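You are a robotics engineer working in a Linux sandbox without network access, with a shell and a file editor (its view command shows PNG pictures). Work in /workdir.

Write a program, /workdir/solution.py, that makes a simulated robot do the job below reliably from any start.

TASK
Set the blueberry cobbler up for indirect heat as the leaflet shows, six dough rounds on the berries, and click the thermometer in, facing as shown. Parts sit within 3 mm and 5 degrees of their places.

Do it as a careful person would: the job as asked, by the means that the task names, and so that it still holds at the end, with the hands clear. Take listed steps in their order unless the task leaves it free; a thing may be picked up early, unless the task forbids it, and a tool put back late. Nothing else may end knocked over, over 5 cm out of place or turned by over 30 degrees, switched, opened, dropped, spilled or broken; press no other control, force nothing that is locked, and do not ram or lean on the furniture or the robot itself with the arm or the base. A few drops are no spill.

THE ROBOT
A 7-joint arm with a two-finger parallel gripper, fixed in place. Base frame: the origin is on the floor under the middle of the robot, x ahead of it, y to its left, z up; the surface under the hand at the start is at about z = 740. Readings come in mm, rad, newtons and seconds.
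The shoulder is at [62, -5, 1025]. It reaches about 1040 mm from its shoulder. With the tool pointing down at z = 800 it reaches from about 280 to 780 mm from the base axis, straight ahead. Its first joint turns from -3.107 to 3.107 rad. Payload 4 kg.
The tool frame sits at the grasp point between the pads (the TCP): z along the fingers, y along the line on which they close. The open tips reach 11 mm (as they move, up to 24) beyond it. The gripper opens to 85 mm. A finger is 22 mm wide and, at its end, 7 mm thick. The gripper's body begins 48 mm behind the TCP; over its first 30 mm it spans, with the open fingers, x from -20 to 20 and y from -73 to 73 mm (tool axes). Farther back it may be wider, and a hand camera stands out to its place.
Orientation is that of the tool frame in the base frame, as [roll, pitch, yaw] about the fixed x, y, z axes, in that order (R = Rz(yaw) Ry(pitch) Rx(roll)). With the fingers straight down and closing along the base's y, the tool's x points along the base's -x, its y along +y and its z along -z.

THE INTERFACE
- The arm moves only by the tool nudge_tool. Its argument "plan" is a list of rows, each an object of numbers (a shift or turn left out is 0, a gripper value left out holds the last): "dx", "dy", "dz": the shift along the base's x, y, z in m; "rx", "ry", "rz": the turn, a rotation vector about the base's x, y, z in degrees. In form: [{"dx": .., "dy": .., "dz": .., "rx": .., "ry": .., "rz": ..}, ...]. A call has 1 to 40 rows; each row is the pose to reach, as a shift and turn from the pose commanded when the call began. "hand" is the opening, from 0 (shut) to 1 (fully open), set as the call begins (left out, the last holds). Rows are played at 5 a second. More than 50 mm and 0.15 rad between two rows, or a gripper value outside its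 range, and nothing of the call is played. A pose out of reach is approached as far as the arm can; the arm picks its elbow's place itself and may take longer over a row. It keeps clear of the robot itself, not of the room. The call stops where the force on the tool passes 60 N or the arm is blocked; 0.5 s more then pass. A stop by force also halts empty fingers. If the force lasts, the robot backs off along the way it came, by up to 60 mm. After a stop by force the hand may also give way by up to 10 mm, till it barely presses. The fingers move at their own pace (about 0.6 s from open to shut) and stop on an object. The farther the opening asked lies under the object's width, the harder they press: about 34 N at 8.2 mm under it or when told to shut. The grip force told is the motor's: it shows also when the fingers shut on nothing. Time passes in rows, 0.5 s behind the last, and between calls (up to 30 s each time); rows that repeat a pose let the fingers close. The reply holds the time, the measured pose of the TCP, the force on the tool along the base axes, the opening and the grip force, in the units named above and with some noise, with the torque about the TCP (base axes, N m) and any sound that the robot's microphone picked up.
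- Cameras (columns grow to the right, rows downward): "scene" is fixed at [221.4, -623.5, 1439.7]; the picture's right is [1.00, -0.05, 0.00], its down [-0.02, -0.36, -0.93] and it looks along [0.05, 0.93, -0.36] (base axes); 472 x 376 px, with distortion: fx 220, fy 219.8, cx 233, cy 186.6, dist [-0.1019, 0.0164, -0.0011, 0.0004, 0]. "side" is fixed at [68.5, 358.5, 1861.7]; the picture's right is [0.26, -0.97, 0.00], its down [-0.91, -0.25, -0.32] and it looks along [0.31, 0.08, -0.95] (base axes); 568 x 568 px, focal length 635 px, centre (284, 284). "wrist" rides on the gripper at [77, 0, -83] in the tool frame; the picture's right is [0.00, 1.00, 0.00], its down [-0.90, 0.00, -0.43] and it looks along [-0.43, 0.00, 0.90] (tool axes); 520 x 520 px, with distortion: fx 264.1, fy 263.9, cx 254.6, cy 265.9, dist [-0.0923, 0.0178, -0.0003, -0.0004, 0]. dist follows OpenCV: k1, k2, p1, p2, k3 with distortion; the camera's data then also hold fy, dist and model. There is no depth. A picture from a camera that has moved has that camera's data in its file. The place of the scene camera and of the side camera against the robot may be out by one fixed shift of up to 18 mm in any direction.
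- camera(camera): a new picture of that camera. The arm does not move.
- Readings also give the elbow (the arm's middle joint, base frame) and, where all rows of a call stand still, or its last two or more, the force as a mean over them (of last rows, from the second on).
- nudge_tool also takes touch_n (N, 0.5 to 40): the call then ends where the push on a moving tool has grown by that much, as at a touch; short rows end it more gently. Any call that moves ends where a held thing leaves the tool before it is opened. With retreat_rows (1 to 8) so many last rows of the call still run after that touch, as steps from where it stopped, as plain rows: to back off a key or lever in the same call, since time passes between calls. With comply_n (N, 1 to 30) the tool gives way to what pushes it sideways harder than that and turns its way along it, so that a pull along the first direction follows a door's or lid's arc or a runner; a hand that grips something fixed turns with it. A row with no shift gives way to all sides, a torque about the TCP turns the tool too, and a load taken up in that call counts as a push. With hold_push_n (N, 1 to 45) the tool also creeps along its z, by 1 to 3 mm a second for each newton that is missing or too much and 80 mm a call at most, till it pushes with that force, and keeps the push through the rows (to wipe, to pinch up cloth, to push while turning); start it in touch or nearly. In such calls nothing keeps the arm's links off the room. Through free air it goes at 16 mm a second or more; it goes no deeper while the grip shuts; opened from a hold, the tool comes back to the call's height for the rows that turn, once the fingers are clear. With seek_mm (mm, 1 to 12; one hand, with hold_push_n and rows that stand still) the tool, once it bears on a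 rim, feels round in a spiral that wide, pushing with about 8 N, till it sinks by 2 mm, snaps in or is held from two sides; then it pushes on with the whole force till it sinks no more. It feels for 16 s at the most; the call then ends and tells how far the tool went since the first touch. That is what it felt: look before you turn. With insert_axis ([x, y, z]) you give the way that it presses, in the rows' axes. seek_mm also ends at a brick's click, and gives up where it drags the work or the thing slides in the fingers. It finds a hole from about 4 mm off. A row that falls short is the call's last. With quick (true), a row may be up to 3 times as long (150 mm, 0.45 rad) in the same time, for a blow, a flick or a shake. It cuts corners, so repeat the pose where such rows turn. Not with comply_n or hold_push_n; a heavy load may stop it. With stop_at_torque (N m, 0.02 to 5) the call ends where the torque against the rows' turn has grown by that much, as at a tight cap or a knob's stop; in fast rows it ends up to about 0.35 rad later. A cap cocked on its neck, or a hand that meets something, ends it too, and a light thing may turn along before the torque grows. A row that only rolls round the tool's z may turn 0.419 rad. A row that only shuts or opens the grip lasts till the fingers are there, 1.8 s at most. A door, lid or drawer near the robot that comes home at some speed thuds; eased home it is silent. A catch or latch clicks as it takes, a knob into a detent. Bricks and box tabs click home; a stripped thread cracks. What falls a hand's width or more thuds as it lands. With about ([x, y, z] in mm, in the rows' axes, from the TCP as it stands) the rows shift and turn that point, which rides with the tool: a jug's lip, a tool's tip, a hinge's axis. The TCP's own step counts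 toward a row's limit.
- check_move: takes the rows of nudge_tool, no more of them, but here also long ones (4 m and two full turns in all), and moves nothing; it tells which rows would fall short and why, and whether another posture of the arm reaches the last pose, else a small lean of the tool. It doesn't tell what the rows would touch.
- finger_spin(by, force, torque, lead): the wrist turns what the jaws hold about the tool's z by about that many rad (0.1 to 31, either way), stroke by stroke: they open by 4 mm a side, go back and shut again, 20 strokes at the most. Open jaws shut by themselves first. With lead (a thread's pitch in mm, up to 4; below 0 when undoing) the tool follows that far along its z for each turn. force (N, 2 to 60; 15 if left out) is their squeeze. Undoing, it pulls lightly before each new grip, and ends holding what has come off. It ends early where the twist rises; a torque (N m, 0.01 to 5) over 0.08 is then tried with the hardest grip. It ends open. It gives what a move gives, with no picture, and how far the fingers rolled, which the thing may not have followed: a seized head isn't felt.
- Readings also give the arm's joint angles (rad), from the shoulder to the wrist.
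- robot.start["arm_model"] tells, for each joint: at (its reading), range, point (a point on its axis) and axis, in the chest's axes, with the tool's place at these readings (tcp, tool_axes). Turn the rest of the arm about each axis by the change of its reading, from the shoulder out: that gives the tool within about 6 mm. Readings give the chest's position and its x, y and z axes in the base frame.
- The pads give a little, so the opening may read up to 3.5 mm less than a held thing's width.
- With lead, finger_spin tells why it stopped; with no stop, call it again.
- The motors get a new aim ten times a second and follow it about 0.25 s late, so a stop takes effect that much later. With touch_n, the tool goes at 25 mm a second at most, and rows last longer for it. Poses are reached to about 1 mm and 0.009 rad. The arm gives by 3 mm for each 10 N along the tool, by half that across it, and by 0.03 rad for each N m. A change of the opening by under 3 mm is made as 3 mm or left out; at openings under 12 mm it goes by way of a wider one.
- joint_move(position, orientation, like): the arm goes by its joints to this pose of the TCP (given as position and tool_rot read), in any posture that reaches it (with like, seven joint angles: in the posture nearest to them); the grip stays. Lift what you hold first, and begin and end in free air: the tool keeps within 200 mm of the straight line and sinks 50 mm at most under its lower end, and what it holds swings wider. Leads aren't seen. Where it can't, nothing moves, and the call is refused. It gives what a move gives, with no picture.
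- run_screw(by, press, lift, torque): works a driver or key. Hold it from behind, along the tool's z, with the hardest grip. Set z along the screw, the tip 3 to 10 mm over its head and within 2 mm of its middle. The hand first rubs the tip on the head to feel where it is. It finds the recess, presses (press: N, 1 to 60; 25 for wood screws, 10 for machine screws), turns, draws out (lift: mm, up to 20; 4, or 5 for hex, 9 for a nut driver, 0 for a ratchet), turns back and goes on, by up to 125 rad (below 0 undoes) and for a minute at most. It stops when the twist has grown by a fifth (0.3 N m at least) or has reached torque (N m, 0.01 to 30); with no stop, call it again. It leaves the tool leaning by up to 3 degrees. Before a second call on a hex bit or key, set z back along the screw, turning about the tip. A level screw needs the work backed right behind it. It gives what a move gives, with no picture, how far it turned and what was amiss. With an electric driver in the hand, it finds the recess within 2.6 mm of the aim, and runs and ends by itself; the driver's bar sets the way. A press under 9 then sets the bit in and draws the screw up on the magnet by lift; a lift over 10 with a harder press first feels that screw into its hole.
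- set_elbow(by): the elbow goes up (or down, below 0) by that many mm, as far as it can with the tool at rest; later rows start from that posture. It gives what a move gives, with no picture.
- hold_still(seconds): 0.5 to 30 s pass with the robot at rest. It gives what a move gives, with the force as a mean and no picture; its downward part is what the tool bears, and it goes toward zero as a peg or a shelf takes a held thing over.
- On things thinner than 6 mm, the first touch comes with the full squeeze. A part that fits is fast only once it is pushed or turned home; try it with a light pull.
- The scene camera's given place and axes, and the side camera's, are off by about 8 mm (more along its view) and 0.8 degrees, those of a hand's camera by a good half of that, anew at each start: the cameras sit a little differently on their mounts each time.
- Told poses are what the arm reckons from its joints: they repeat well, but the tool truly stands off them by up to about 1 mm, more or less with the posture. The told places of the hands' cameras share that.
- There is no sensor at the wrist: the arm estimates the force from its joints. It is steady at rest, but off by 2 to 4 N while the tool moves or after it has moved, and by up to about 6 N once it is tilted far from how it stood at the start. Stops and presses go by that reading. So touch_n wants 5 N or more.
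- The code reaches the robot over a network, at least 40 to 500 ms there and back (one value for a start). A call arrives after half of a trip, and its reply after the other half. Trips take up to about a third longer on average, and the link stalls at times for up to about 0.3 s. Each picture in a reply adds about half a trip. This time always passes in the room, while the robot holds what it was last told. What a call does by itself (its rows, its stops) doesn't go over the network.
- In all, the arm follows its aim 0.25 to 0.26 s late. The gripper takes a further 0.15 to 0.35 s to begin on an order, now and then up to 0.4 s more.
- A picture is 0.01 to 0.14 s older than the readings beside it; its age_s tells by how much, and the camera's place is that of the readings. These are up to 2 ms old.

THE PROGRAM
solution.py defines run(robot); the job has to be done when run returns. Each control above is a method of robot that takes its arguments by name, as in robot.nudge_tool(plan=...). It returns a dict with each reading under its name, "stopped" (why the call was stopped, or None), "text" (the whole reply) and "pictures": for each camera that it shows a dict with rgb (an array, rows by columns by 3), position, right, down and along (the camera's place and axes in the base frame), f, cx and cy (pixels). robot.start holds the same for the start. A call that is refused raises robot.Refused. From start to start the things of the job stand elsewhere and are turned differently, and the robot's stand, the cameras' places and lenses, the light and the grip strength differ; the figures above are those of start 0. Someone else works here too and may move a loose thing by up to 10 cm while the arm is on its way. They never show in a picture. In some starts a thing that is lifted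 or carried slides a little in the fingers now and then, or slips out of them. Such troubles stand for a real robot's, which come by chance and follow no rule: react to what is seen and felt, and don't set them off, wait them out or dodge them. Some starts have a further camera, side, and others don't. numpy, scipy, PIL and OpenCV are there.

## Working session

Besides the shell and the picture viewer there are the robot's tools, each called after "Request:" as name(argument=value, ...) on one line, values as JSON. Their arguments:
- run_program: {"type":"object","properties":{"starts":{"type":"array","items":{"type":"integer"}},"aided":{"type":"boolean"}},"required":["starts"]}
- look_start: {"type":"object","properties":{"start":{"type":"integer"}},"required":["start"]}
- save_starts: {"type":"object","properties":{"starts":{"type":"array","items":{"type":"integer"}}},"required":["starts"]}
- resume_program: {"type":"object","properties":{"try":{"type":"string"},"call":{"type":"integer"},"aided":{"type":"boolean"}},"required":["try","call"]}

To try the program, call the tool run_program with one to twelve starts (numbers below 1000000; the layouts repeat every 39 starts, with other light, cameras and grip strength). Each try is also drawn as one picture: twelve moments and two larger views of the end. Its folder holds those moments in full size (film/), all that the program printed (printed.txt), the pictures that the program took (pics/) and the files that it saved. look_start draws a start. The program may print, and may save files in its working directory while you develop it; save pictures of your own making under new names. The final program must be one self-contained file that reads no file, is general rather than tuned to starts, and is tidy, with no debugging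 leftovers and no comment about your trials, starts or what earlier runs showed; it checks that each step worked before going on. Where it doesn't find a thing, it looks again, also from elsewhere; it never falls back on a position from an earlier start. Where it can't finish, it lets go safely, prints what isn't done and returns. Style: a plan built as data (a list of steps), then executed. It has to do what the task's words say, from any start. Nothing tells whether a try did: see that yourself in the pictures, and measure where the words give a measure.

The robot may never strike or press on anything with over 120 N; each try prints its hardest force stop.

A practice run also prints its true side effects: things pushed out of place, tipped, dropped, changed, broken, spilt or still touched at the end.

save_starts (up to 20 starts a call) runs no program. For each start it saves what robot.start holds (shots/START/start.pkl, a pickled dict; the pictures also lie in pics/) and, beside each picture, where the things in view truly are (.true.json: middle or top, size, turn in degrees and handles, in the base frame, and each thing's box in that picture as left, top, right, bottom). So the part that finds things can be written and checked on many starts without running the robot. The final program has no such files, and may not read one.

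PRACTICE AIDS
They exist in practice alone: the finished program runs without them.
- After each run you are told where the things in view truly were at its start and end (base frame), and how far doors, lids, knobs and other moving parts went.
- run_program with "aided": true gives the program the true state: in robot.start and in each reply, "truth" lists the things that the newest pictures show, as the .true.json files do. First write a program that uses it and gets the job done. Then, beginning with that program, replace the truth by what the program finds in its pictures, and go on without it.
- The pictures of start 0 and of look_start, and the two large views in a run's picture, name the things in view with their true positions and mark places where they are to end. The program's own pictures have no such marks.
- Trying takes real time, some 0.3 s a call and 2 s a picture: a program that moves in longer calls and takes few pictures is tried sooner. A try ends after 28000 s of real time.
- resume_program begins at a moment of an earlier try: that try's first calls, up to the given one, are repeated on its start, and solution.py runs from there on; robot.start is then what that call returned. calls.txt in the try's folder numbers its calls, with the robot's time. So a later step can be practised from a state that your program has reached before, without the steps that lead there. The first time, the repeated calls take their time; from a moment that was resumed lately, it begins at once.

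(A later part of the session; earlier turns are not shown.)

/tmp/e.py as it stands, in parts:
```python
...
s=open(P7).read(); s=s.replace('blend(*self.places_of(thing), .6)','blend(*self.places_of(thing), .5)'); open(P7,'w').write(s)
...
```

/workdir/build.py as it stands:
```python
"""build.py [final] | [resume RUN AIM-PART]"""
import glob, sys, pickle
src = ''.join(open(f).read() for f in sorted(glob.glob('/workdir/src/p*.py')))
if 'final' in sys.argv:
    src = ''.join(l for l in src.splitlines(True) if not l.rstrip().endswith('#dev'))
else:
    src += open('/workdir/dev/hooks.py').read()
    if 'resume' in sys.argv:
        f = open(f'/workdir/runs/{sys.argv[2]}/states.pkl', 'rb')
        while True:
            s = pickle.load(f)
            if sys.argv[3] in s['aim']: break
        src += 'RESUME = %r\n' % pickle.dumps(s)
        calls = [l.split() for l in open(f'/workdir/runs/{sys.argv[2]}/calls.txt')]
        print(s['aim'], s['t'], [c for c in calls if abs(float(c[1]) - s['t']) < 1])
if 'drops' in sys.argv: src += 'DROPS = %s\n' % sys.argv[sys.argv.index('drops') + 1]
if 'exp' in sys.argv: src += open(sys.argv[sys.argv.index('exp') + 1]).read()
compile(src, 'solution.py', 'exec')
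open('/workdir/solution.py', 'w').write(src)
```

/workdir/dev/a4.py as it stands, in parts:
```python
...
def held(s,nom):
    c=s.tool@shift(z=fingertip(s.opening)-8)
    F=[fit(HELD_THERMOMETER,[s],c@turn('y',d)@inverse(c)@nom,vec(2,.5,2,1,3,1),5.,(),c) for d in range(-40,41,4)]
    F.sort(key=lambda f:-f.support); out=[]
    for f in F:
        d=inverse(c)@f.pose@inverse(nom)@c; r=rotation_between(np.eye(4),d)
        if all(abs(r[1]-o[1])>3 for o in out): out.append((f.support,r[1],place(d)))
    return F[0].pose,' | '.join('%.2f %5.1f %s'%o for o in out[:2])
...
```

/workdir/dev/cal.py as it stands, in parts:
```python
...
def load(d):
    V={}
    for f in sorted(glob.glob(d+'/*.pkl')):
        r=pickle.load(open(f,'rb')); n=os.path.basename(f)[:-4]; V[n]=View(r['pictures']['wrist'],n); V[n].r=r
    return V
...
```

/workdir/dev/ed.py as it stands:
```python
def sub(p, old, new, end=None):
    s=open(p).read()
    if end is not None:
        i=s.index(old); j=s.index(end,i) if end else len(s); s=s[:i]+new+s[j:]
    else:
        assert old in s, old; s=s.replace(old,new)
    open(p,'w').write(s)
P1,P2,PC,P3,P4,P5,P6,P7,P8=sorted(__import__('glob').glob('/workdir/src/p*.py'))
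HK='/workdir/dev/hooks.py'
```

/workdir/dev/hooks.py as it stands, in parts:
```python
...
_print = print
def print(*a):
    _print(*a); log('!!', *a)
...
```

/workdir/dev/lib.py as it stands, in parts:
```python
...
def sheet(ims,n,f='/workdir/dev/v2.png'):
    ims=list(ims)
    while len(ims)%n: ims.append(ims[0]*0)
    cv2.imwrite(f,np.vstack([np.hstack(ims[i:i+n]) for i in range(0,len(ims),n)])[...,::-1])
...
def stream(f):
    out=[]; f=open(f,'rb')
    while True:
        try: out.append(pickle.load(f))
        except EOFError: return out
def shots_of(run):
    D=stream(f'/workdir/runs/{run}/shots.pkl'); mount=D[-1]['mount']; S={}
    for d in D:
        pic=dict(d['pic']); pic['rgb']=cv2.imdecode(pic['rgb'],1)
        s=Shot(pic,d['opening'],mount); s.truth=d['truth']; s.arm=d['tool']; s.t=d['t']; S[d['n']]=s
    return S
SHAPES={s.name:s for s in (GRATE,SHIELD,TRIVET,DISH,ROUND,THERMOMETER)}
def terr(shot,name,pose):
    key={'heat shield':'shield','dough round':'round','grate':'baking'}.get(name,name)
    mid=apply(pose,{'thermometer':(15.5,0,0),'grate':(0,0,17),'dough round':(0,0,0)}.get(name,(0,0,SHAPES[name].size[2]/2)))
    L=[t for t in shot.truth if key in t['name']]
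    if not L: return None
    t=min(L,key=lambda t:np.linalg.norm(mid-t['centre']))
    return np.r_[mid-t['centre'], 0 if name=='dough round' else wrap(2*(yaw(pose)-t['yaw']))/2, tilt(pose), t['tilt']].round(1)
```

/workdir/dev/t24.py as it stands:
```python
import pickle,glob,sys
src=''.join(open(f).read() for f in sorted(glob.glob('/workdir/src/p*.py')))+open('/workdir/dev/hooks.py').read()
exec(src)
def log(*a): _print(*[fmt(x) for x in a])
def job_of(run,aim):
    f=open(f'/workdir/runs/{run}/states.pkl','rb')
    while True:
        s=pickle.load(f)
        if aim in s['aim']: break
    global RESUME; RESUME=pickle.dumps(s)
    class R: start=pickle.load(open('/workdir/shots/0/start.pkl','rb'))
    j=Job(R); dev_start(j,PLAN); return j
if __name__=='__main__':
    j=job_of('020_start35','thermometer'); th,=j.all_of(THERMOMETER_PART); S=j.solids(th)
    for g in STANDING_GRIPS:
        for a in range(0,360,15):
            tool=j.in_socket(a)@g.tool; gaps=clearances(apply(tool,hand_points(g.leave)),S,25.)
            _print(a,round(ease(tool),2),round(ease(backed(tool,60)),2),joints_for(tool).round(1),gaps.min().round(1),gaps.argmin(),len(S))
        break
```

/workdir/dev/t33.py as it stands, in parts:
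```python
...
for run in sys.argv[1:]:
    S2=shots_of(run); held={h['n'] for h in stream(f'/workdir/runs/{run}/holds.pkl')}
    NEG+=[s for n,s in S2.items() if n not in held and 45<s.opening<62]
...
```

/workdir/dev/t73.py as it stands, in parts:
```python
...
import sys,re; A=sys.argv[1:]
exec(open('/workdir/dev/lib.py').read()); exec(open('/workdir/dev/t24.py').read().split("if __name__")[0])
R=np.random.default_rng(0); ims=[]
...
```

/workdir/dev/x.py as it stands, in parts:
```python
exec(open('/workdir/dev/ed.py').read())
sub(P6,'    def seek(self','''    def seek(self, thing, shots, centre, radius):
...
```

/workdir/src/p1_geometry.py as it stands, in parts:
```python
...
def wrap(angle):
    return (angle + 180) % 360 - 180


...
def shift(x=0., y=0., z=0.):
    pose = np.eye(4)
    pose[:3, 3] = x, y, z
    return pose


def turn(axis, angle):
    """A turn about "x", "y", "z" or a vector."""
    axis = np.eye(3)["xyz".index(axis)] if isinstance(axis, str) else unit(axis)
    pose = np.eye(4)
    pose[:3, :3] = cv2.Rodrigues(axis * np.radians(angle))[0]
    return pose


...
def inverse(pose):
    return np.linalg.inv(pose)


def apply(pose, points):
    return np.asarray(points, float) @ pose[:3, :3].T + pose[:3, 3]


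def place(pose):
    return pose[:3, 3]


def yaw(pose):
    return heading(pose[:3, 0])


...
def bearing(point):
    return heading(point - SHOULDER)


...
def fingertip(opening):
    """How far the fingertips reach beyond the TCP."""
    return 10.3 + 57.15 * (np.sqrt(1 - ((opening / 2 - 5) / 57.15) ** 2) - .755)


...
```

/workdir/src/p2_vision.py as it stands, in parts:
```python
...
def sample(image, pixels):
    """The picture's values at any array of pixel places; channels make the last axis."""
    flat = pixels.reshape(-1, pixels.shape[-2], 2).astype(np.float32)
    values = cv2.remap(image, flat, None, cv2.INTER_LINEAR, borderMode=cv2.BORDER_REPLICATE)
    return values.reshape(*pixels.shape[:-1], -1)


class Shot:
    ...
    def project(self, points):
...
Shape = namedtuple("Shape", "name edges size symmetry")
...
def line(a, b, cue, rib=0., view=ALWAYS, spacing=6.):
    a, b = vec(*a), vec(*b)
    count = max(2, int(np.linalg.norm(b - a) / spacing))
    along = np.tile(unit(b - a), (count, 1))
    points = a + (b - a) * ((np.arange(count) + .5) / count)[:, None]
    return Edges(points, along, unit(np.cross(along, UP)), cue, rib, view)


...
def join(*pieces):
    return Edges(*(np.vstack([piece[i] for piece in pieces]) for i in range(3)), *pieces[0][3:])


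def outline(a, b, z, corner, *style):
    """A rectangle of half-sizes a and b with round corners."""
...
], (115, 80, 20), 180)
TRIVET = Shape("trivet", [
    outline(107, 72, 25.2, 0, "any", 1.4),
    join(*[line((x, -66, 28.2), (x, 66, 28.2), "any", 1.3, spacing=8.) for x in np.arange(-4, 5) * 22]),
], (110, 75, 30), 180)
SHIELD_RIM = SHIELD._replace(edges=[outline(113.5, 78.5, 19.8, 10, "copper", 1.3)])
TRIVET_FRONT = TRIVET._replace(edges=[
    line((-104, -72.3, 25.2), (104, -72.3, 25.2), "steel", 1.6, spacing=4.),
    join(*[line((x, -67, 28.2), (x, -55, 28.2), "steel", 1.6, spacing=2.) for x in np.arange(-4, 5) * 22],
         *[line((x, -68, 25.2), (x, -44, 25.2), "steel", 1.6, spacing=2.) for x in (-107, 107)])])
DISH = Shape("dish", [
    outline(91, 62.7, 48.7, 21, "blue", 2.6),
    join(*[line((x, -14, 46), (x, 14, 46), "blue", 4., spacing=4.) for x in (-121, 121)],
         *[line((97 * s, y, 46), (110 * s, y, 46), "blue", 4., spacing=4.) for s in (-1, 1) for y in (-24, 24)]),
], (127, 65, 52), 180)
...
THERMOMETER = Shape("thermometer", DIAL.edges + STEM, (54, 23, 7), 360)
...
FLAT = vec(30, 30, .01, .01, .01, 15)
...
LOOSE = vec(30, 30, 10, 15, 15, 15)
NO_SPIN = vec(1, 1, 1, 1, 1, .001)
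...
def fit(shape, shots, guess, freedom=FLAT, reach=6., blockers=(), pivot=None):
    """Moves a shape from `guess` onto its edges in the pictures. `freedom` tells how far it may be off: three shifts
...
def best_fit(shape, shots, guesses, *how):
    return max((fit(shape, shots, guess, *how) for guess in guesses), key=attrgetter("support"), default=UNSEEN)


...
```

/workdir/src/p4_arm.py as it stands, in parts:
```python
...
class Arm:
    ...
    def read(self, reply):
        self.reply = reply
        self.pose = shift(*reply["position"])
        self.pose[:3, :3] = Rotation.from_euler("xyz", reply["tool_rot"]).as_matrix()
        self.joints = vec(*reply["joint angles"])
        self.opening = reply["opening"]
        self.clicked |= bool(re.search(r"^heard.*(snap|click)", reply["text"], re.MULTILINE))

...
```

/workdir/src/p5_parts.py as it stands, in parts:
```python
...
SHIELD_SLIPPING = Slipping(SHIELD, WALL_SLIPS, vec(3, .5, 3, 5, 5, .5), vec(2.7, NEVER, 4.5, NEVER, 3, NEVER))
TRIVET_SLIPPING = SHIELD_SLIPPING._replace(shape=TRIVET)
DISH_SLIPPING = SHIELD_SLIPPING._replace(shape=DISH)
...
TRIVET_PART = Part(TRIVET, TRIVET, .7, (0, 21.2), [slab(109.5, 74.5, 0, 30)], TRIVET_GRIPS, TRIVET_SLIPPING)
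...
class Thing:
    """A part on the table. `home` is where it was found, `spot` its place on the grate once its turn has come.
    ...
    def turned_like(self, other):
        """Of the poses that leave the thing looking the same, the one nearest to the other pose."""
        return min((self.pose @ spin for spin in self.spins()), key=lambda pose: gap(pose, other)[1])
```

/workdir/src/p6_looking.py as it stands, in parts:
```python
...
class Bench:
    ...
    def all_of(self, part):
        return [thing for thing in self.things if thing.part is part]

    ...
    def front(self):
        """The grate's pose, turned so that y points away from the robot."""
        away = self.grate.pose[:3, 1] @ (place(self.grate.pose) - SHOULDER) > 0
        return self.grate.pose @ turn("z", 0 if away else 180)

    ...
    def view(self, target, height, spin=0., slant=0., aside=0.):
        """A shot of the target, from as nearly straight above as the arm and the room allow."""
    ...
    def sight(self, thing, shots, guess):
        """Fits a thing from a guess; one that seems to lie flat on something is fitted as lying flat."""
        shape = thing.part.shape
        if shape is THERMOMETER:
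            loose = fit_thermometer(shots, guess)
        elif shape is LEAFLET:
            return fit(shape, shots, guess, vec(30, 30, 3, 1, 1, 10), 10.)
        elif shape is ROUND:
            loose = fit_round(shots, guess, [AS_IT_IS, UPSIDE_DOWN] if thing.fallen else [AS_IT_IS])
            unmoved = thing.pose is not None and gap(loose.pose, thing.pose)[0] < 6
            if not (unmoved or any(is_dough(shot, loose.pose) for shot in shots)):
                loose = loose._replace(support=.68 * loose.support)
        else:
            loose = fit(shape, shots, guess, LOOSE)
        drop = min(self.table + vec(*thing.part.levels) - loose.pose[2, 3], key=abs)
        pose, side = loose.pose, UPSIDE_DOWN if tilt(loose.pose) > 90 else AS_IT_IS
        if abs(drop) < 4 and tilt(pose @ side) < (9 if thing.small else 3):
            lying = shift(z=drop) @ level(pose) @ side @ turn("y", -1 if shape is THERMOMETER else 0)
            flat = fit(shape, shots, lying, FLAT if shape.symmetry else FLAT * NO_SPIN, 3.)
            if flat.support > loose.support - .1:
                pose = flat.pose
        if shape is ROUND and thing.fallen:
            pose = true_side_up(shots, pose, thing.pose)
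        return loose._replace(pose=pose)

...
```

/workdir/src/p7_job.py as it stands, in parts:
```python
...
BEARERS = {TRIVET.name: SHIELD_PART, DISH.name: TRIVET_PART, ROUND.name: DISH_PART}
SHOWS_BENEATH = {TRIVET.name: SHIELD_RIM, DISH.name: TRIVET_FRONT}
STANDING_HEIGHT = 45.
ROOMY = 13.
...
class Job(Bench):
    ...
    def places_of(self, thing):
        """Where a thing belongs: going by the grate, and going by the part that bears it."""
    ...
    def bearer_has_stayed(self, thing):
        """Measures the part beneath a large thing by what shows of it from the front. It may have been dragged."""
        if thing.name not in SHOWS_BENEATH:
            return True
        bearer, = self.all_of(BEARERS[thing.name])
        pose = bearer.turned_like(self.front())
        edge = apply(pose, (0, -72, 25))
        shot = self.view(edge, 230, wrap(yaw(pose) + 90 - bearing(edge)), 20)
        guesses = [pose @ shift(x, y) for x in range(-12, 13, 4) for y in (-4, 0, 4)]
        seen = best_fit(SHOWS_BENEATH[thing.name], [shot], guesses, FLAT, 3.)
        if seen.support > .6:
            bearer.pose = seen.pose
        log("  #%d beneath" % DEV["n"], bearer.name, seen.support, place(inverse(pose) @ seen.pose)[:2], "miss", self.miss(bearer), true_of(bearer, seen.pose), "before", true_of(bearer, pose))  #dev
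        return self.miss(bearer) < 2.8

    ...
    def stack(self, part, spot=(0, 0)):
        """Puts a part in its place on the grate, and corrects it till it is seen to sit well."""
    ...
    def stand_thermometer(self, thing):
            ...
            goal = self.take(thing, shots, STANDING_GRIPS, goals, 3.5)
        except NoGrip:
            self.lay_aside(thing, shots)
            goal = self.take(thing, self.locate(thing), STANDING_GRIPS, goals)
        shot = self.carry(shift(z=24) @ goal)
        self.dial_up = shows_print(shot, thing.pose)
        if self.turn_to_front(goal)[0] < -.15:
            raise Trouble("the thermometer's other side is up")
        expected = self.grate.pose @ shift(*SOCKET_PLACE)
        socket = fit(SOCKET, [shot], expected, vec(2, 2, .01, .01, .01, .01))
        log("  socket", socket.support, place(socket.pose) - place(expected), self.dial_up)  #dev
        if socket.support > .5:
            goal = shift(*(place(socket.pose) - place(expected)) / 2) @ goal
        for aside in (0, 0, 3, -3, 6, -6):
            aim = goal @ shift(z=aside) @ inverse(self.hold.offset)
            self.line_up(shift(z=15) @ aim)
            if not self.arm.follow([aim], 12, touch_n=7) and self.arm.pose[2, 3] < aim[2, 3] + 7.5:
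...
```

```bash
cd /workdir && cat > /tmp/e1.py <<'EOF'
exec(open('/workdir/dev/ed.py').read())
sub(P2,'''TRIVET_FRONT = TRIVET''','''TRIVET_FRAME = TRIVET._replace(edges=[outline(107, 72, 25.2, 0, "steel", 1.6)])
TRIVET_FRONT = TRIVET''')
sub(P2,'''(x, -44, 25.2), "steel", 1.6, spacing=2.)''','''(x, -44, 25.2), "steel", 1.6, spacing=1.)''')
sub(P6,'''            flat = fit(shape, shots, lying, FLAT if shape.symmetry else FLAT * NO_SPIN, 3.)
''','''            if shape is TRIVET and lying[2, 3] > self.table + 10:
                flat = fit(TRIVET_FRAME, shots, lying, FLAT, 4.5)
            else:
                flat = fit(shape, shots, lying, FLAT if shape.symmetry else FLAT * NO_SPIN, 3.)
''')
sub(P7,'''SHOWS_BENEATH = {TRIVET.name: SHIELD_RIM, DISH.name: TRIVET_FRONT}
''','''# What shows of the part beneath, the spot on it to look at, and the slant to look with.
SHOWS_BENEATH = {TRIVET.name: (SHIELD_RIM, (0, 0, 20), 0), DISH.name: (TRIVET_FRONT, (0, -72, 25), 20)}
''')
sub(P7,'''by what shows of it from the front. It may have been dragged."""''','''by what shows of it. It may have been dragged."""''')
sub(P7,'''        pose = bearer.turned_like(self.front())
        edge = apply(pose, (0, -72, 25))
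        shot = self.view(edge, 230, wrap(yaw(pose) + 90 - bearing(edge)), 20)
''','''        shape, spot, slant = SHOWS_BENEATH[thing.name]
        pose = bearer.turned_like(self.front())
        target = apply(pose, spot)
        shot = self.view(target, 260, wrap(yaw(pose) + 90 - bearing(target)), slant)
''')
sub(P7,'''best_fit(SHOWS_BENEATH[thing.name], [shot], guesses, FLAT, 3.)
        if seen.support > .6:''','''best_fit(shape, [shot], guesses, FLAT, 3.)
        if seen.support > .7:''')
EOF
python3 /tmp/e1.py && python3 build.py && python3 dev/rep.py 044 | cut -c1-200 | head -60
```

```text
##### 044_start39 == None t 535.00
heat shield on the gr #12 hold (0.90 False [1.1 0.1 0.5] [ 0.1 -2.   0.3]) 3.10 27.60 err [-0.2 -1.4  3.4] yaw -0.9 truetilt 2
heat shield on the gr #13 hold (0.94 False [ 1.4 -0.1  0.3] [ 0.5 -1.8  0.4]) 3.10 27.70 err [-1.1 -0.2  3.3] yaw -0.9 truetilt 2
thermometer clicked i grip thermometer lean 50 (0 1.69)
thermometer clicked i elbow (41.10 419.80 1050.00) [ 1.6  1.5  0.1  0.4  0.8  1.5 -1.9]
thermometer clicked i #68 hold (0.65 True [-0.1  0.1  0.4] [-0.   0.8  5.8]) 46.00 32.50 err [-0.5  0.3  0.2] yaw 2.4 truetilt 91
thermometer clicked i #69 hold (0.80 True [-0.1 -0.5 -1. ] [ 0.1 -0.   3.7]) 46.00 32.20 err [ 0.6 -0.2  1.3] yaw -58.9 truetilt 3
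thermometer clicked i #70 hold (0.66 True [ 0.1 -0.2 -1.2] [ 0.  -1.6  4.1]) 45.60 31.50 err [ 0.5 -0.2  0.1] yaw 19.6 truetilt 1
  snap -0.70 -1.00 17.70) 14.10 31.4
  rounds 42.0/1.8 42.4/0.8 42.0/1.3 41.6/1.5 42.0/1.1 41.6/1.5
  END shi 0.8 z767 a0 | tri 1.0 z776 a0 | dis 0.2 z817 a0 | rou 0.9 z835 | rou 0.9 z835 | rou 0.6 z835 | rou 2.0 z835 | rou 0.6 z835 | rou 0.9 z835 | the 0.3 z798 a0
##### 044_start42 == None t 757.30
thermometer clicked i grip thermometer lean 50 (0 1.59)
  snap -0.20 -1.00 15.10) 14.10 33.8
  rounds 41.6/1.2 41.9/0.3 41.6/1.5 41.9/1.6 41.6/1.3 41.9/1.3
  END shi 1.2 z767 a0 | tri 0.7 z776 a0 | dis 1.0 z817 a0 | rou 0.6 z835 | rou 0.6 z835 | rou 1.0 z835 | rou 0.5 z835 | rou 0.6 z835 | rou 0.6 z835 | the 1.0 z798 a0
##### 044_start53 == None t 793.10
trivet in the shield  #28 near trivet [ 374.2 -444.2  760.8] tilt 0.0 err [ 2.2 -0.2 -0.2] yaw 0.2 truetilt 0
trivet in the shield  #40 near trivet [ 374.1 -444.   760.8] tilt 0.0 err [ 2.1  0.  -0.2] yaw -0.4 truetilt 0
trivet in the shield  !! Trouble with the trivet in the shield: the trivet doesn't come to sit in its place.
trivet in the shield  #54 sits trivet (0 0) 0.89 miss 2.47 [0.9 0.1] err [ 1.2 -0.2 -0.2] yaw -0.3 truetilt 0
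thermometer clicked i grip thermometer lean 50 (0 1.61)
  snap -3.50 -0.50 11.50) 14.10 35.5
  rounds 41.3/1.9 41.6/1.8 41.6/1.2 41.9/1.0 41.6/1.5 41.9/1.0
  END shi 0.3 z767 a0 | tri 0.7 z776 a0 | dis 2.0 z817 a0 | rou 1.6 z835 | rou 0.8 z835 | rou 0.9 z835 | rou 2.9 z835 | rou 0.5 z835 | rou 0.8 z835 | the 0.4 z798 a0
##### 044_start54 == None t 630.20
trivet in the shield  #17 hold (0.86 True [ 3.9 -0.7  0.3] [-0.4 -0.3  0.1]) 48.00 39.60 err [-0.5 -4.1 -0.2] yaw -0.1 truetilt 0
back middle dough rou #52 sits dough round (0 28) 0.90 miss 2.52 [ 0.9 -2.4] err [ 0.8 -0.4  0. ] yaw 0.0 truetilt 0
thermometer clicked i #76 hold (1.00 True [-0.2  0.1 -0.6] [-0.1 -0.5 14. ]) 46.00 39.90 err [ 1.  -4.1 -0.5] yaw 15.3 truetilt 90
  snap -3.90 1.00 10.80) 14.10 39.6
  rounds 40.7/1.6 41.6/0.4 42.0/0.6 42.0/1.0 42.5/0.3 41.6/1.2 41.6/1.0
  END shi 1.1 z767 a0 | tri 1.1 z776 a0 | dis 1.1 z817 a0 | rou 1.8 z835 | rou 1.5 z835 | rou 1.1 z835 | rou 1.2 z835 | rou 0.6 z835 | rou 1.1 z835 | the 0.4 z798 a1
##### 044_start55 == None t 821.20
trivet in the shield  #18 hold (0.91 True [ 5.6  0.8 -0.4] [ 0.5 -0.3  0.3]) 48.00 38.80 err [ 3.2 -4.1  1.2] yaw 0.2 truetilt 0
trivet in the shield  nudge 131.50 stopped in row 3: the force on the tool changed by ()  (10.65 0.49) (-0.60 -0.40 2.70) 48.00 39.20
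trivet in the shield  #19 sits trivet (0 0) 0.81 miss inf [ 1.  -1.1] err [ 7.3 -7.4 -0.4] yaw -0.5 truetilt 6
trivet in the shield  #24 near trivet [719.5 -45.  768.5] tilt 6.0 err [ 6.8 -7.  -0.6] yaw -0.4 truetilt 6
trivet in the shield  #25 hold (0.56 False [0.8 0.4 0.1] [ 0.3 -1.3 -0.5]) 48.00 39.60 err [ 6.5 -6.5 -0.3] yaw -0.1 truetilt 6
trivet in the shield  #26 hold (0.55 False [-1.1  0.4 -1.3] [ 0.6  0.7 -0.4]) 48.00 39.00 err [ 8.1 -1.   1.5] yaw -0.0 truetilt 1
front middle dough ro #51 down 0.60 -2.58
front middle dough ro #53 sits dish (0 0) 0.83 miss 2.48 [-1.  -1.6] err [-1.1 -1.2  0.8] yaw -0.3 truetilt 0
back middle dough rou #69 sits dough round (0 28) 0.92 miss 2.97 [ 0.6 -2.9] err [-0.4 -1.3  0.8] yaw 0.0 truetilt 0
back left dough round #79 sits dough round (-56 28) 0.90 miss 2.23 [ 0.8 -0.3] err [-0.3 -0.   0.8] yaw 0.0 truetilt 0
back left dough round grip dough round lean 24 (0.24 2.39)
thermometer clicked i grip thermometer lean 50 (0 1.59)
thermometer clicked i tip [ 0.1 -0.7 -6.5] 0.71
thermometer clicked i tip [ 0.2 -0.4 -6.2] 0.42
thermometer clicked i tip [-0.1 -0.4 -6.7] 1.60
thermometer clicked i tip [ 3.4  4.7 -1.3] 1.95
thermometer clicked i #110 hold (0.61 True [-0.8  0.2  0.8] [-0.1  7.9 -0.2]) 46.00 39.00 err [-1.3 -1.6  0.5] yaw 0.5 truetilt 7
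  snap -0.70 1.30 13.40) 14.00 39.0
  rounds 42.0/0.6 41.5/1.0 42.0/0.9 42.0/0.5 42.0/0.7 42.0/1.3 42.0/0.8 41.2/2.3
  END shi 1.6 z767 a0 | tri 1.6 z776 a-1 | dis 0.9 z817 a0 | rou 0.3 z835 | rou 1.3 z835 | rou 1.0 z835 | rou 0.3 z835 | rou 0.8 z835 | rou 1.2 z835 | the 1.2 z798 a-1
##### 044_start56 == None t 663.30
trivet in the shield  #31 sits trivet (0 0) 0.89 miss 2.48 [-2.   1.4] err [-0.9  1.1  0.6] yaw -0.2 truetilt 0
  snap -2.20 0.80 16.70) 14.00 40.7
  rounds 40.4/2.0 41.6/1.4 41.6/0.7 42.0/0.8 41.6/1.2 42.0/0.8
  END shi 0.0 z767 a0 | tri 0.0 z776 a1 | dis 1.0 z817 a0 | rou 0.9 z835 | rou 1.0 z835 | rou 1.4 z835 | rou 0.1 z835 | rou 1.3 z835 | rou 2.3 z835 | the 0.3 z798 a0
##### 044_start57 == None t 778.50
heat shield on the gr #12 hold (0.95 False [-0.2  0.1 -0.1] [-0.6 -0.1  0.2]) 3.20 34.90 err [ 0.4 -3.4  4.8] yaw -1.1 truetilt 2
```

```bash
cd /workdir && cat > dev/t74.py <<'EOF'
import sys; A=sys.argv[1:]
exec(open('/workdir/dev/lib.py').read())
ims=[]
for a in A:
    run,n=a.split(':'); s=shots_of(run)[int(n)]
    H=[h for h in stream(f'/workdir/runs/{run}/holds.pkl') if h['n']==int(n)]
    im=cv2.resize(np.clip(s.rgb,0,255).astype('u1'),None,fx=1.3,fy=1.3)
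    for P,c in ([(H[0]['seen'],(255,0,0)),(H[0]['expected'],(0,255,0))] if H else []):
        for e in SHAPES[H[0]['name']].edges:
            for u in s.project(apply(P,e.points)): cv2.circle(im,tuple(int(v*16) for v in np.clip((u+.5)*1.3-.5,-999,999)),18,c,-1,cv2.LINE_AA,4)
    cv2.putText(im,a,(3,14),0,.5,(255,0,255),1); ims.append(im)
sheet(ims,2)
EOF
python3 dev/t74.py 044_start54:17 044_start55:18 044_start55:19 044_start55:24; grep -n "" runs/044_start55/log.txt | sed -n 50,85p | cut -c1-180
```

```text
50:  grip trivet lean 0 (0.00 0.13)
51:  near 0.91 (0.95 0.45)
52:  #16 near trivet [ 487.1 -369.1  740.6] tilt 0.0 err [-0.9 -0.1  0.6] yaw 0.4 truetilt 0
53:  shut 48.00 39.00 (0.30 0.90 -0.20) [0.1 0.6 0.2]
54:  #17 hold (0.77 False [-0.8  0.7 -0.1] [ 0.3 -1.   0.2]) 48.00 39.20 err [-1.8 -0.5  0.6] yaw 0.4 truetilt 0
55:  way 20.00
56:  #18 hold (0.91 True [ 5.6  0.8 -0.4] [ 0.5 -0.3  0.3]) 48.00 38.80 err [ 3.2 -4.1  1.2] yaw 0.2 truetilt 0
57:    nudge 131.50 stopped in row 3: the force on the tool changed by ()  (10.65 0.49) (-0.60 -0.40 2.70) 48.00 39.20
58:  lowered [-0.2 -0.2 -0. ] [0.  0.3 7.7] 2.70 48.00 39.20
59:  grate 0.75 (0.03 0.01)
60:  #19 sits trivet (0 0) 0.81 miss inf [ 1.  -1.1] err [ 7.3 -7.4 -0.4] yaw -0.5 truetilt 6
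61:  #20 beneath heat shield 0.53 [-0.7 -0.1] miss 1.24 err [-0.   0.3  1. ] yaw -0.4 truetilt 0 before err [-0.4 -0.3  1. ] yaw -0.4 truetilt 0
62:    seek trivet (0.83)
63:    seek trivet (0.78)
64:  #23 top trivet [719.5 -45.  768.5] tilt 6.0 err [ 6.8 -7.  -0.6] yaw -0.4 truetilt 6
65:  way 20.00
66:  grip trivet lean 0 (0.00 0.21)
67:  near 0.82 (1.89 0.99)
68:  #24 near trivet [719.5 -45.  768.5] tilt 6.0 err [ 6.8 -7.  -0.6] yaw -0.4 truetilt 6
69:  shut 48.00 38.90 (-1.70 0.00 1.90) [ 0.3 -0.3 -0.1]
70:  #25 hold (0.56 False [0.8 0.4 0.1] [ 0.3 -1.3 -0.5]) 48.00 39.60 err [ 6.5 -6.5 -0.3] yaw -0.1 truetilt 6
71:  way 20.00
72:  #26 hold (0.55 False [-1.1  0.4 -1.3] [ 0.6  0.7 -0.4]) 48.00 39.00 err [ 8.1 -1.   1.5] yaw -0.0 truetilt 1
73:  lowered [-0.4 -0.3  0. ] [ 0.9  0.5 -0.7] 2.50 48.00 39.10
74:  grate 0.95 (0.44 0.02)
75:    seek trivet (0.99 0.98 0.97 0.73 0.71 0.69)
76:  #28 top trivet [ 479.2 -368.4  740.6] tilt 0.0 err [-0.8 -0.4  0.6] yaw -0.4 truetilt 0
77:  way 20.00
78:  grip trivet lean 0 (0.00 0.13)
79:  near 0.91 (0.42 0.32)
80:  #29 near trivet [ 479.2 -368.4  740.6] tilt 0.0 err [-0.8 -0.4  0.6] yaw -0.4 truetilt 0
81:  shut 48.00 38.70 (-0.10 1.40 3.10) [ 0.1 -0.3 -0.1]
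82:  #30 hold (0.77 False [-0.7  0.3  0.1] [ 0.1 -0.6  0.1]) 48.00 38.80 err [-1.1 -1.   0.2] yaw -0.4 truetilt 0
83:  way 20.00
84:  #31 hold (0.73 False [-0.5  0.6  1.3] [ 0.4 -0.7 -0.2]) 48.00 39.30 err [-0.8 -0.4 -1.1] yaw -0.0 truetilt 0
85:  lowered [ 0.1 -0.4 -0. ] [ 0.6  0.3 -0.4] 5.20 48.00 39.60
```

View /workdir/dev/v2.png

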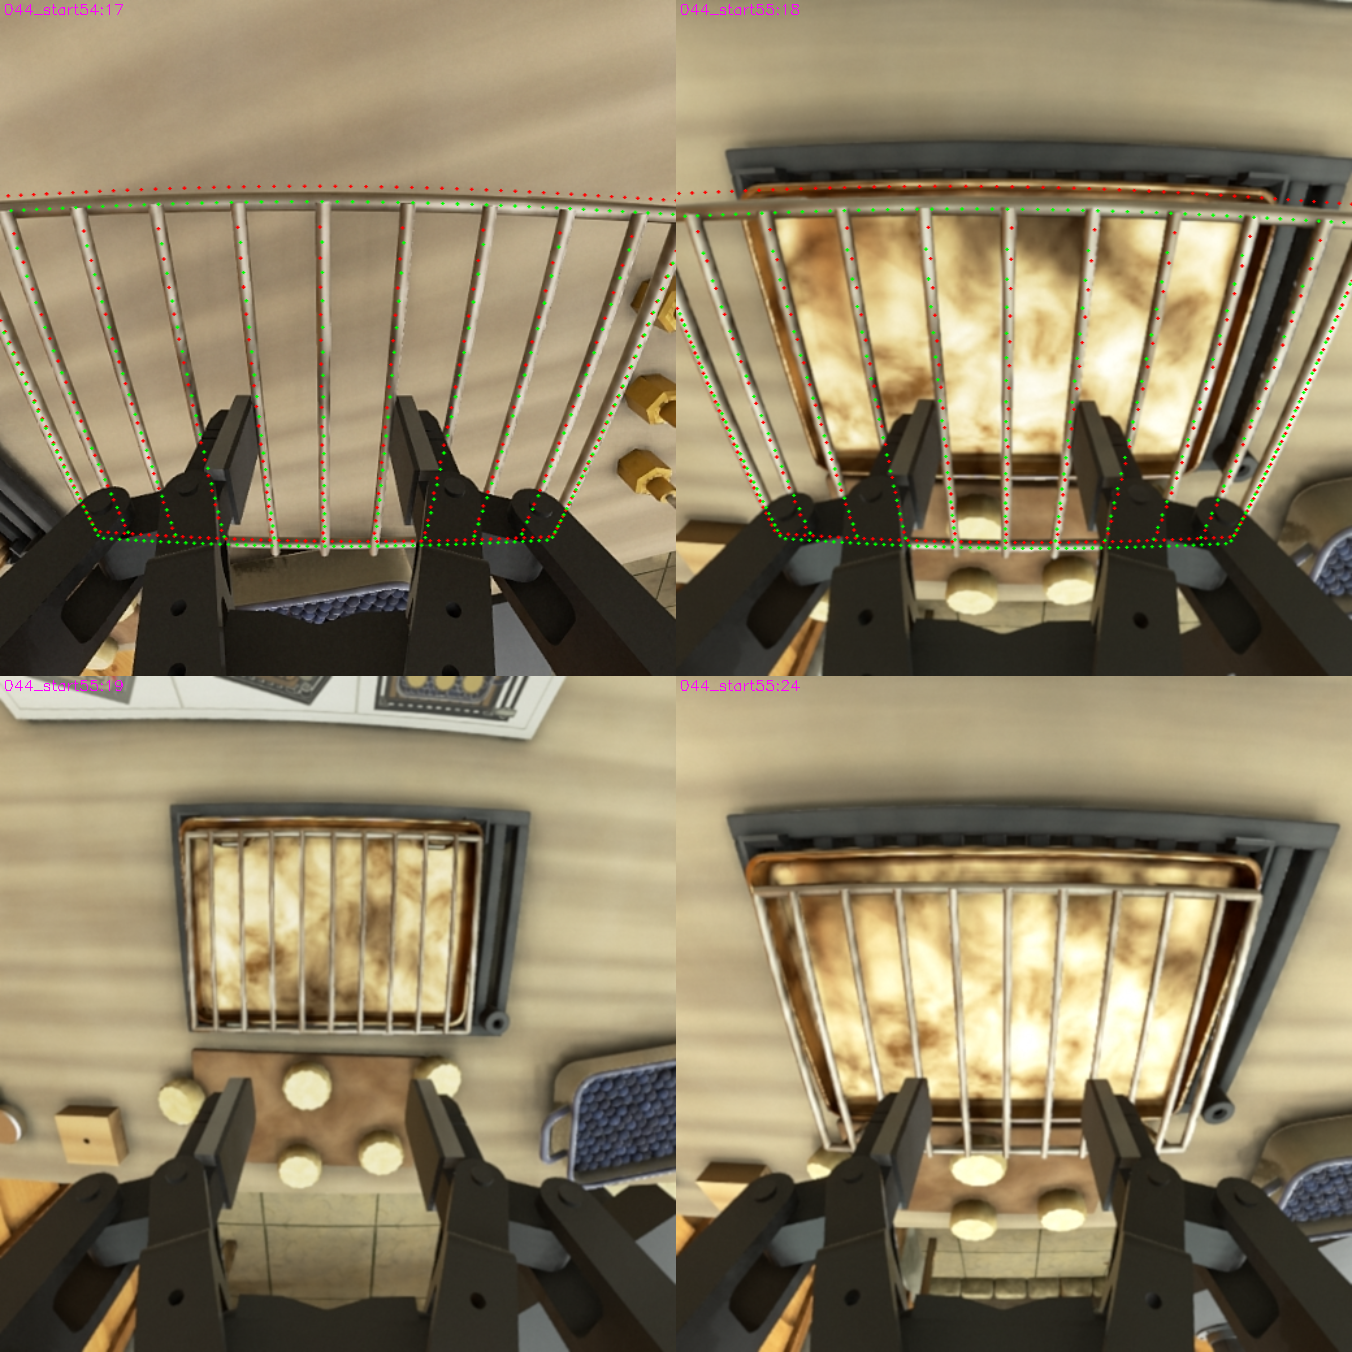

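```bash
cd /workdir && cat > dev/t75.py <<'EOF'
"""held trivet: rib variants"""
import sys,re; A=sys.argv[1:]
exec(open('/workdir/dev/lib.py').read()); exec(open('/workdir/dev/t24.py').read().split("if __name__")[0])
def T(r1,r2,z=25.2,y=72,n=8.): return TRIVET._replace(edges=[outline(107, y, z, 0, 'any', r1), join(*[line((x, -66, 28.2), (x, 66, 28.2), 'any', r2, spacing=n) for x in np.arange(-4, 5) * 22])])
C=[]
for d in sorted(glob.glob('/workdir/runs/'+A[0]+'*')):
    run=d.split('/')[-1]
    try: H=[h for h in stream(d+'/holds.pkl') if h['name']=='trivet' and h['kind']=='hold'][:2]; 
    except Exception: continue
    if not H: continue
    S=shots_of(run)
    for h in H:
        s=S[h['n']]; t=[t for t in s.truth if 'trivet' in t['name']]
        if t: C.append((run,h,s))
_print(len(C)); pickle.dump(C,open('/tmp/held.pkl','wb'))
np.set_printoptions(precision=2)
fr=TRIVET_SLIPPING.freedom
for r1,r2 in ((1.4,1.3),(1.8,1.5),(2.0,1.5),(2.2,1.6),(2.2,1.8),(2.4,1.6),(2.6,1.6)):
    sh=T(r1,r2); E=[]
    for run,h,s in C:
        pivot=s.arm@shift(z=fingertip(48)-8)
        F=[fit(sh,[s],pivot@g@inverse(pivot)@h['expected'],fr,8.,pivot=pivot) for g in (np.eye(4),shift(x=6),shift(x=-6))]
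        e=[(terr(s,'trivet',f.pose)[:3]@s.arm[:3,0]) for f in F]
        E.append([F[0].support,e[0],max([f.support-F[0].support for f,x in zip(F,e) if abs(x)>2.5],default=-1)])
    E=np.array(E); _print(r1,r2,'support',np.percentile(E[:,0],[0,10,50]),'err',E[:,1].mean().round(2),np.percentile(abs(E[:,1]),[50,90,100]),'rival',np.sort(E[:,2])[-5:])
EOF
python3 dev/t75.py '0[34][0-9]'
```

```text
104
1.4 1.3 support [0.59 0.7  0.77] err -0.72 [1.1  1.83 2.32] rival [0.14 0.14 0.16 0.19 0.2 ]
1.8 1.5 support [0.57 0.72 0.8 ] err -0.03 [0.65 1.37 2.54] rival [0.08 0.09 0.09 0.09 0.1 ]
2.0 1.5 support [0.58 0.72 0.8 ] err 0.12 [0.49 1.25 2.8 ] rival [0.09 0.09 0.09 0.09 0.11]
2.2 1.6 support [0.57 0.7  0.77] err 0.13 [0.4  0.94 2.93] rival [0.11 0.12 0.13 0.13 0.2 ]
2.2 1.8 support [0.55 0.7  0.76] err 0.2 [0.4  1.08 2.92] rival [0.1  0.12 0.12 0.13 0.19]
2.4 1.6 support [0.54 0.72 0.79] err -0.14 [0.39 0.93 3.17] rival [0.07 0.07 0.08 0.08 0.09]
2.6 1.6 support [0.55 0.74 0.81] err -0.2 [0.39 0.98 3.52] rival [0.05 0.09 0.09 0.1  0.12]
```

```bash
cd /workdir && cat > dev/t76.py <<'EOF'
import sys,re; A=sys.argv[1:]
exec(open('/workdir/dev/lib.py').read()); exec(open('/workdir/dev/t24.py').read().split("if __name__")[0])
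C=pickle.load(open('/tmp/held.pkl','rb')); ims=[]
for run,h,s in C[-32:][::2]+C[-31:][::8]:
    P=h['expected']
    if apply(inverse(P),s.eye)[1]<0: P=P@turn('z',180)
    xs=np.arange(-30,30,.18); ys=np.arange(84,58,-.18)
    g=apply(P,np.stack([*np.meshgrid(xs,ys),np.full((len(ys),len(xs)),25.2)],-1))
    im=np.clip(sample(s.rgb,s.project(g)),0,255).astype('u1')
    for y in (69.6,72,74.4): cv2.line(im,(0,int((84-y)/.18)),(30,int((84-y)/.18)),(255,0,0),1)
    cv2.putText(im,run[4:]+' %d'%h['n'],(3,14),0,.45,(255,0,255),1); ims.append(im)
sheet(ims,4)
EOF
python3 dev/t76.py
```

```text
(no output)
```

View /workdir/dev/v2.png

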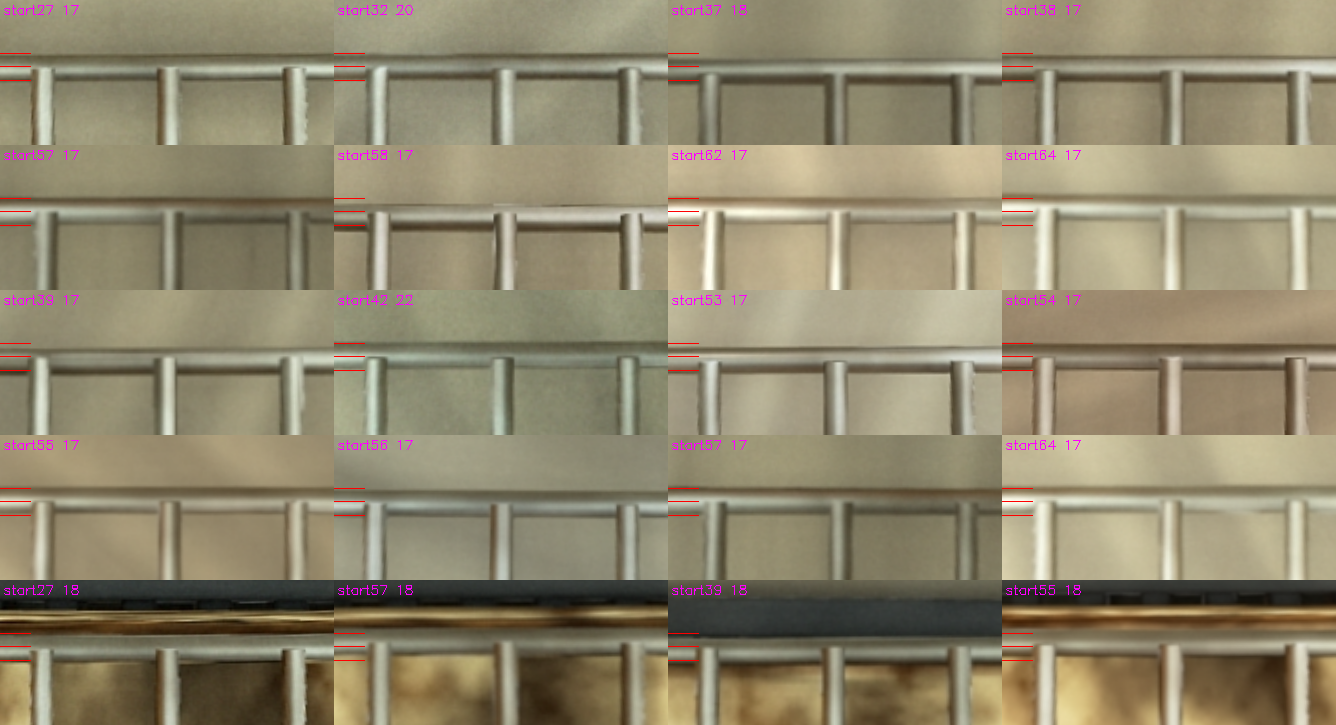

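```bash
cd /workdir && cat > /tmp/e1.py <<'EOF'
exec(open('/workdir/dev/ed.py').read())
sub(P2,'''TRIVET = Shape("trivet", [
    outline(107, 72, 25.2, 0, "any", 1.4),
    join(*[line((x, -66, 28.2), (x, 66, 28.2), "any", 1.3, spacing=8.) for x in np.arange(-4, 5) * 22]),
], (110, 75, 30), 180)
''','''TRIVET = Shape("trivet", [
    outline(107, 72, 25.2, 0, "any", 1.4),
    join(*[line((x, -66, 28.2), (x, 66, 28.2), "any", 1.3, spacing=8.) for x in np.arange(-4, 5) * 22]),
], (110, 75, 30), 180)
HELD_TRIVET = TRIVET._replace(edges=[edges._replace(rib=rib) for edges, rib in zip(TRIVET.edges, (2.4, 1.6))])
''')
sub(P5,"_replace(shape=TRIVET)","_replace(shape=HELD_TRIVET)")
EOF
python3 /tmp/e1.py && cat > dev/t77.py <<'EOF'
import sys,re; A=sys.argv[1:]
exec(open('/workdir/dev/lib.py').read()); exec(open('/workdir/dev/t24.py').read().split("if __name__")[0])
run='044_start55'; S=shots_of(run); j=job_of(run,'trivet in'); F=j.front(); tv,=j.all_of(TRIVET_PART)
np.set_printoptions(precision=1)
for ns in ([19],[21],[22,23]):
    sh=[S[n] for n in ns]
    for name,shape in (('any',TRIVET),('held',HELD_TRIVET),('frame',TRIVET_FRAME),('both',TRIVET._replace(edges=TRIVET.edges+TRIVET_FRAME.edges))):
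        base=j.places_of(tv)[0] if 0 else j.grate.pose@shift(-14,0,21.2); base=Thing(TRIVET_PART,base).turned_like(F)
        out=[]
        for y,z,a in ((0,0,0),(-6,0,0),(-10,7,-6),(-10,0,0),(10,0,0)):
            f=fit(shape,sh,base@shift(0,y,z)@turn('x',a),LOOSE); e=terr(sh[0],'trivet',f.pose); out.append('%.2f %s'%(f.support,np.r_[(e[:3]@F[:3,:3]),e[4]]))
        _print(ns,name,*out)
EOF
python3 dev/t77.py
```

```text
[19] any 0.79 [-0.1 10.5 -0.4  5.6] 0.90 [ 0.3 -0.1  0.8  6.5] 0.90 [ 0.4 -0.1  0.9  6.6] 0.90 [ 0.4 -0.1  0.9  6.6] 0.76 [-0.  13.6 -1.2  6.2]
[19] held 0.74 [ 0.8  7.8 -6.5  4.2] 0.71 [ 0.3  1.6 -2.1  4.5] 0.87 [0.3 0.9 0.7 5.9] 0.73 [ 0.5 -1.9 -3.   3. ] 0.68 [ 0.4 16.8 -4.3  3.4]
[19] frame 0.68 [ 0.8 10.8 -0.4  6.6] 0.96 [ 0.8 -0.1  0.9  6.4] 0.96 [ 0.8 -0.1  0.9  6.4] 0.96 [ 0.8 -0.1  0.9  6.4] 0.82 [ 0.5 17.8 -1.   6.2]
[19] both 0.76 [ 0.1 10.7 -0.4  6.3] 0.91 [ 0.7 -0.1  0.9  6.5] 0.91 [ 0.7 -0.1  0.9  6.5] 0.91 [ 0.7 -0.1  0.9  6.5] 0.68 [-0.1 17.6 -1.1  6.5]
[21] any 0.82 [ 0.4 10.7  0.   6.2] 0.87 [-0.4 -0.2  0.   5.8] 0.88 [ 0.6 -0.1  0.9  6.7] 0.88 [ 0.5 -0.2  0.9  6.7] 0.76 [-0.3 14.6 -1.5  8. ]
[21] held 0.72 [ 0.2  7.4 -6.4  2.7] 0.76 [-0.2  0.9 -3.9  0.6] 0.80 [ 0.2 -0.4  0.9  6.3] 0.71 [ 0.4 -1.9 -2.7  4.6] 0.66 [ 0.1 17.2 -5.   5.4]
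[21] frame 0.69 [ 0.6 11.  -0.6  6.7] 0.67 [  3.8   1.2 -10.9   3.7] 0.98 [ 0.7 -0.1  0.8  6.5] 0.98 [ 0.6 -0.2  0.8  6.5] 0.73 [ 1.1 18.  -1.4  6.7]
[21] both 0.75 [ 0.6 10.9 -0.3  6.5] 0.90 [ 0.6 -0.2  0.9  6.6] 0.90 [ 0.8 -0.2  0.9  6.6] 0.89 [ 0.8 -0.2  0.9  6.6] 0.65 [-0.1 17.6 -1.4  7.1]
[22, 23] any 0.77 [ 0.1  9.7 -0.6  6. ] 0.82 [ 0.1 -0.5  0.6  5.6] 0.82 [ 0.1 -0.6  0.5  6.2] 0.81 [ 0.1 -0.5  0.5  6.1] 0.67 [ 0.1 19.8 -1.9  5.6]
[22, 23] held 0.75 [ 0.2  7.9 -1.1  4.1] 0.74 [ 0.3 -0.4 -1.   4.9] 0.85 [ 0.1 -0.3  1.2  7.2] 0.80 [ 0.2 -0.4  0.4  6.7] 0.68 [ 0.4 14.4 -2.9  4.1]
[22, 23] frame 0.69 [ 0.8  9.6 -0.4  6. ] 0.63 [ 0.9 -0.6 -1.9  1.1] 0.93 [ 0.7 -0.4  1.3  5.4] 0.93 [ 0.7 -0.4  1.2  5.4] 0.58 [ 0.7 18.  -5.8  3.6]
[22, 23] both 0.75 [ 0.3  9.7 -0.5  6.1] 0.85 [ 0.1 -0.4  0.8  5.4] 0.83 [ 0.3 -0.6  0.6  6.3] 0.83 [ 0.3 -0.6  0.6  6.3] 0.56 [-0.  19.1 -3.   3.1]
```

```bash
cd /workdir && cat > /tmp/e1.py <<'EOF'
exec(open('/workdir/dev/ed.py').read())
sub(P6,'''        shape = thing.part.shape
        if shape is THERMOMETER:
''','''        shape = thing.part.shape
        in_shield = shape is TRIVET and guess[2, 3] > self.table + 10
        if in_shield:
            loose = best_fit(shape, shots, [guess @ shift(x, y) for x, y in product((0, -7, 7), repeat=2)], LOOSE)
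        elif shape is THERMOMETER:
''')
sub(P6,'''            if shape is TRIVET and lying[2, 3] > self.table + 10:
''','''            if in_shield:
''')
EOF
python3 /tmp/e1.py && python3 build.py && grep -n "sits dough\|sits dish" runs/044_start53/log.txt | cut -c1-150; python3 - <<'EOF'
exec(open('/workdir/dev/lib.py').read())
S=shots_of('044_start53'); s=S[max(S)]
for t in s.truth: print(t['name'],t['centre'],t['yaw'])
St=stream('/workdir/runs/044_start53/states.pkl')[-1]
for n,p,sp in St['things']: print(n,place(p),round(yaw(p),2),sp)
EOF
```

```text
168:  #66 sits dish (0 0) 0.94 miss 0.61 [0.5 0.4] err [-0.2  0.1  1.2] yaw -0.2 truetilt 0
183:  #72 sits dish (0 0) 0.86 miss 1.69 [0.6 0.6] err [0.1 0.6 1.4] yaw -0.3 truetilt 0
184:  #72 sits dough round (0 -28) 0.97 miss 0.54 [0.5 0.2] err [ 0.2  0.2 -0.2] yaw 0.0 truetilt 0
202:  #77 sits dough round (-56 -28) 0.87 miss 1.73 [ 1.5 -0.8] err [ 0.5 -0.2 -0.2] yaw 0.0 truetilt 0
216:  #82 sits dough round (56 -28) 0.88 miss 1.35 [-0.2 -0.1] err [ 0.9 -0.2 -0.2] yaw 0.0 truetilt 0
230:  #87 sits dough round (0 28) 0.97 miss 0.67 [-0.  -0.1] err [ 0.7 -0.9 -0.2] yaw 0.0 truetilt 0
246:  #92 sits dough round (-56 28) 0.87 miss 0.75 [0.4 0.7] err [ 1.  -0.5 -0.2] yaw 0.0 truetilt 0
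260:  #97 sits dough round (56 28) 0.86 miss 0.68 [-0.   0.4] err [ 0.7 -0.8 -0.2] yaw 0.0 truetilt 0
iron baking grate [357.0, -444.0, 757.0] 177.0
heat shield [371.0, -445.0, 767.0] -3.0
wire trivet [371.0, -444.0, 776.0] -3.0
blueberry dish [373.0, -445.0, 817.0] 177.0
dough round [374.0, -417.0, 835.0] 29.0
dough round [426.0, -475.0, 835.0] 177.0
dough round [314.0, -469.0, 835.0] 96.0
dough round [431.0, -421.0, 835.0] -134.0
dough round [317.0, -414.0, 835.0] -53.0
dough round [370.0, -472.0, 835.0] 7.0
grate thermometer [231.0, -359.0, 798.0] 177.0
floured board [405.0, -243.0, 744.0] 180.0
leaflet [370.0, -708.0, 873.0] -176.0
wooden block [692.0, -227.0, 751.0] -173.0
grate [ 358.27 -444.27  739.61] 176.9 None
leaflet [ 364.2  -612.77  743.02] -175.76 None
heat shield [ 372.41 -443.09  757.01] 176.66 (0, 0)
dish [ 372.81 -444.64  792.57] -3.35 (0, 0)
trivet [ 370.69 -444.19  760.28] 176.23 (0, 0)
dough round [ 370.73 -473.18  834.81] -93.03 (0, 28)
dough round [ 317.81 -414.15  834.81] -2.98 (56, -28)
dough round [ 431.44 -421.    834.81] -48.3 (-56, -28)
dough round [ 427.01 -475.42  834.81] -138.6 (-56, 28)
dough round [ 314.76 -469.8   834.81] -48.19 (56, 28)
dough round [ 374.26 -416.84  834.81] -85.89 (0, -28)
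thermometer [ 232.13 -359.13  818.61] 86.85 None
block [ 693.05 -227.02  739.61] 7.09 None
board [ 406.06 -243.59  736.8 ] -0.01 None
```

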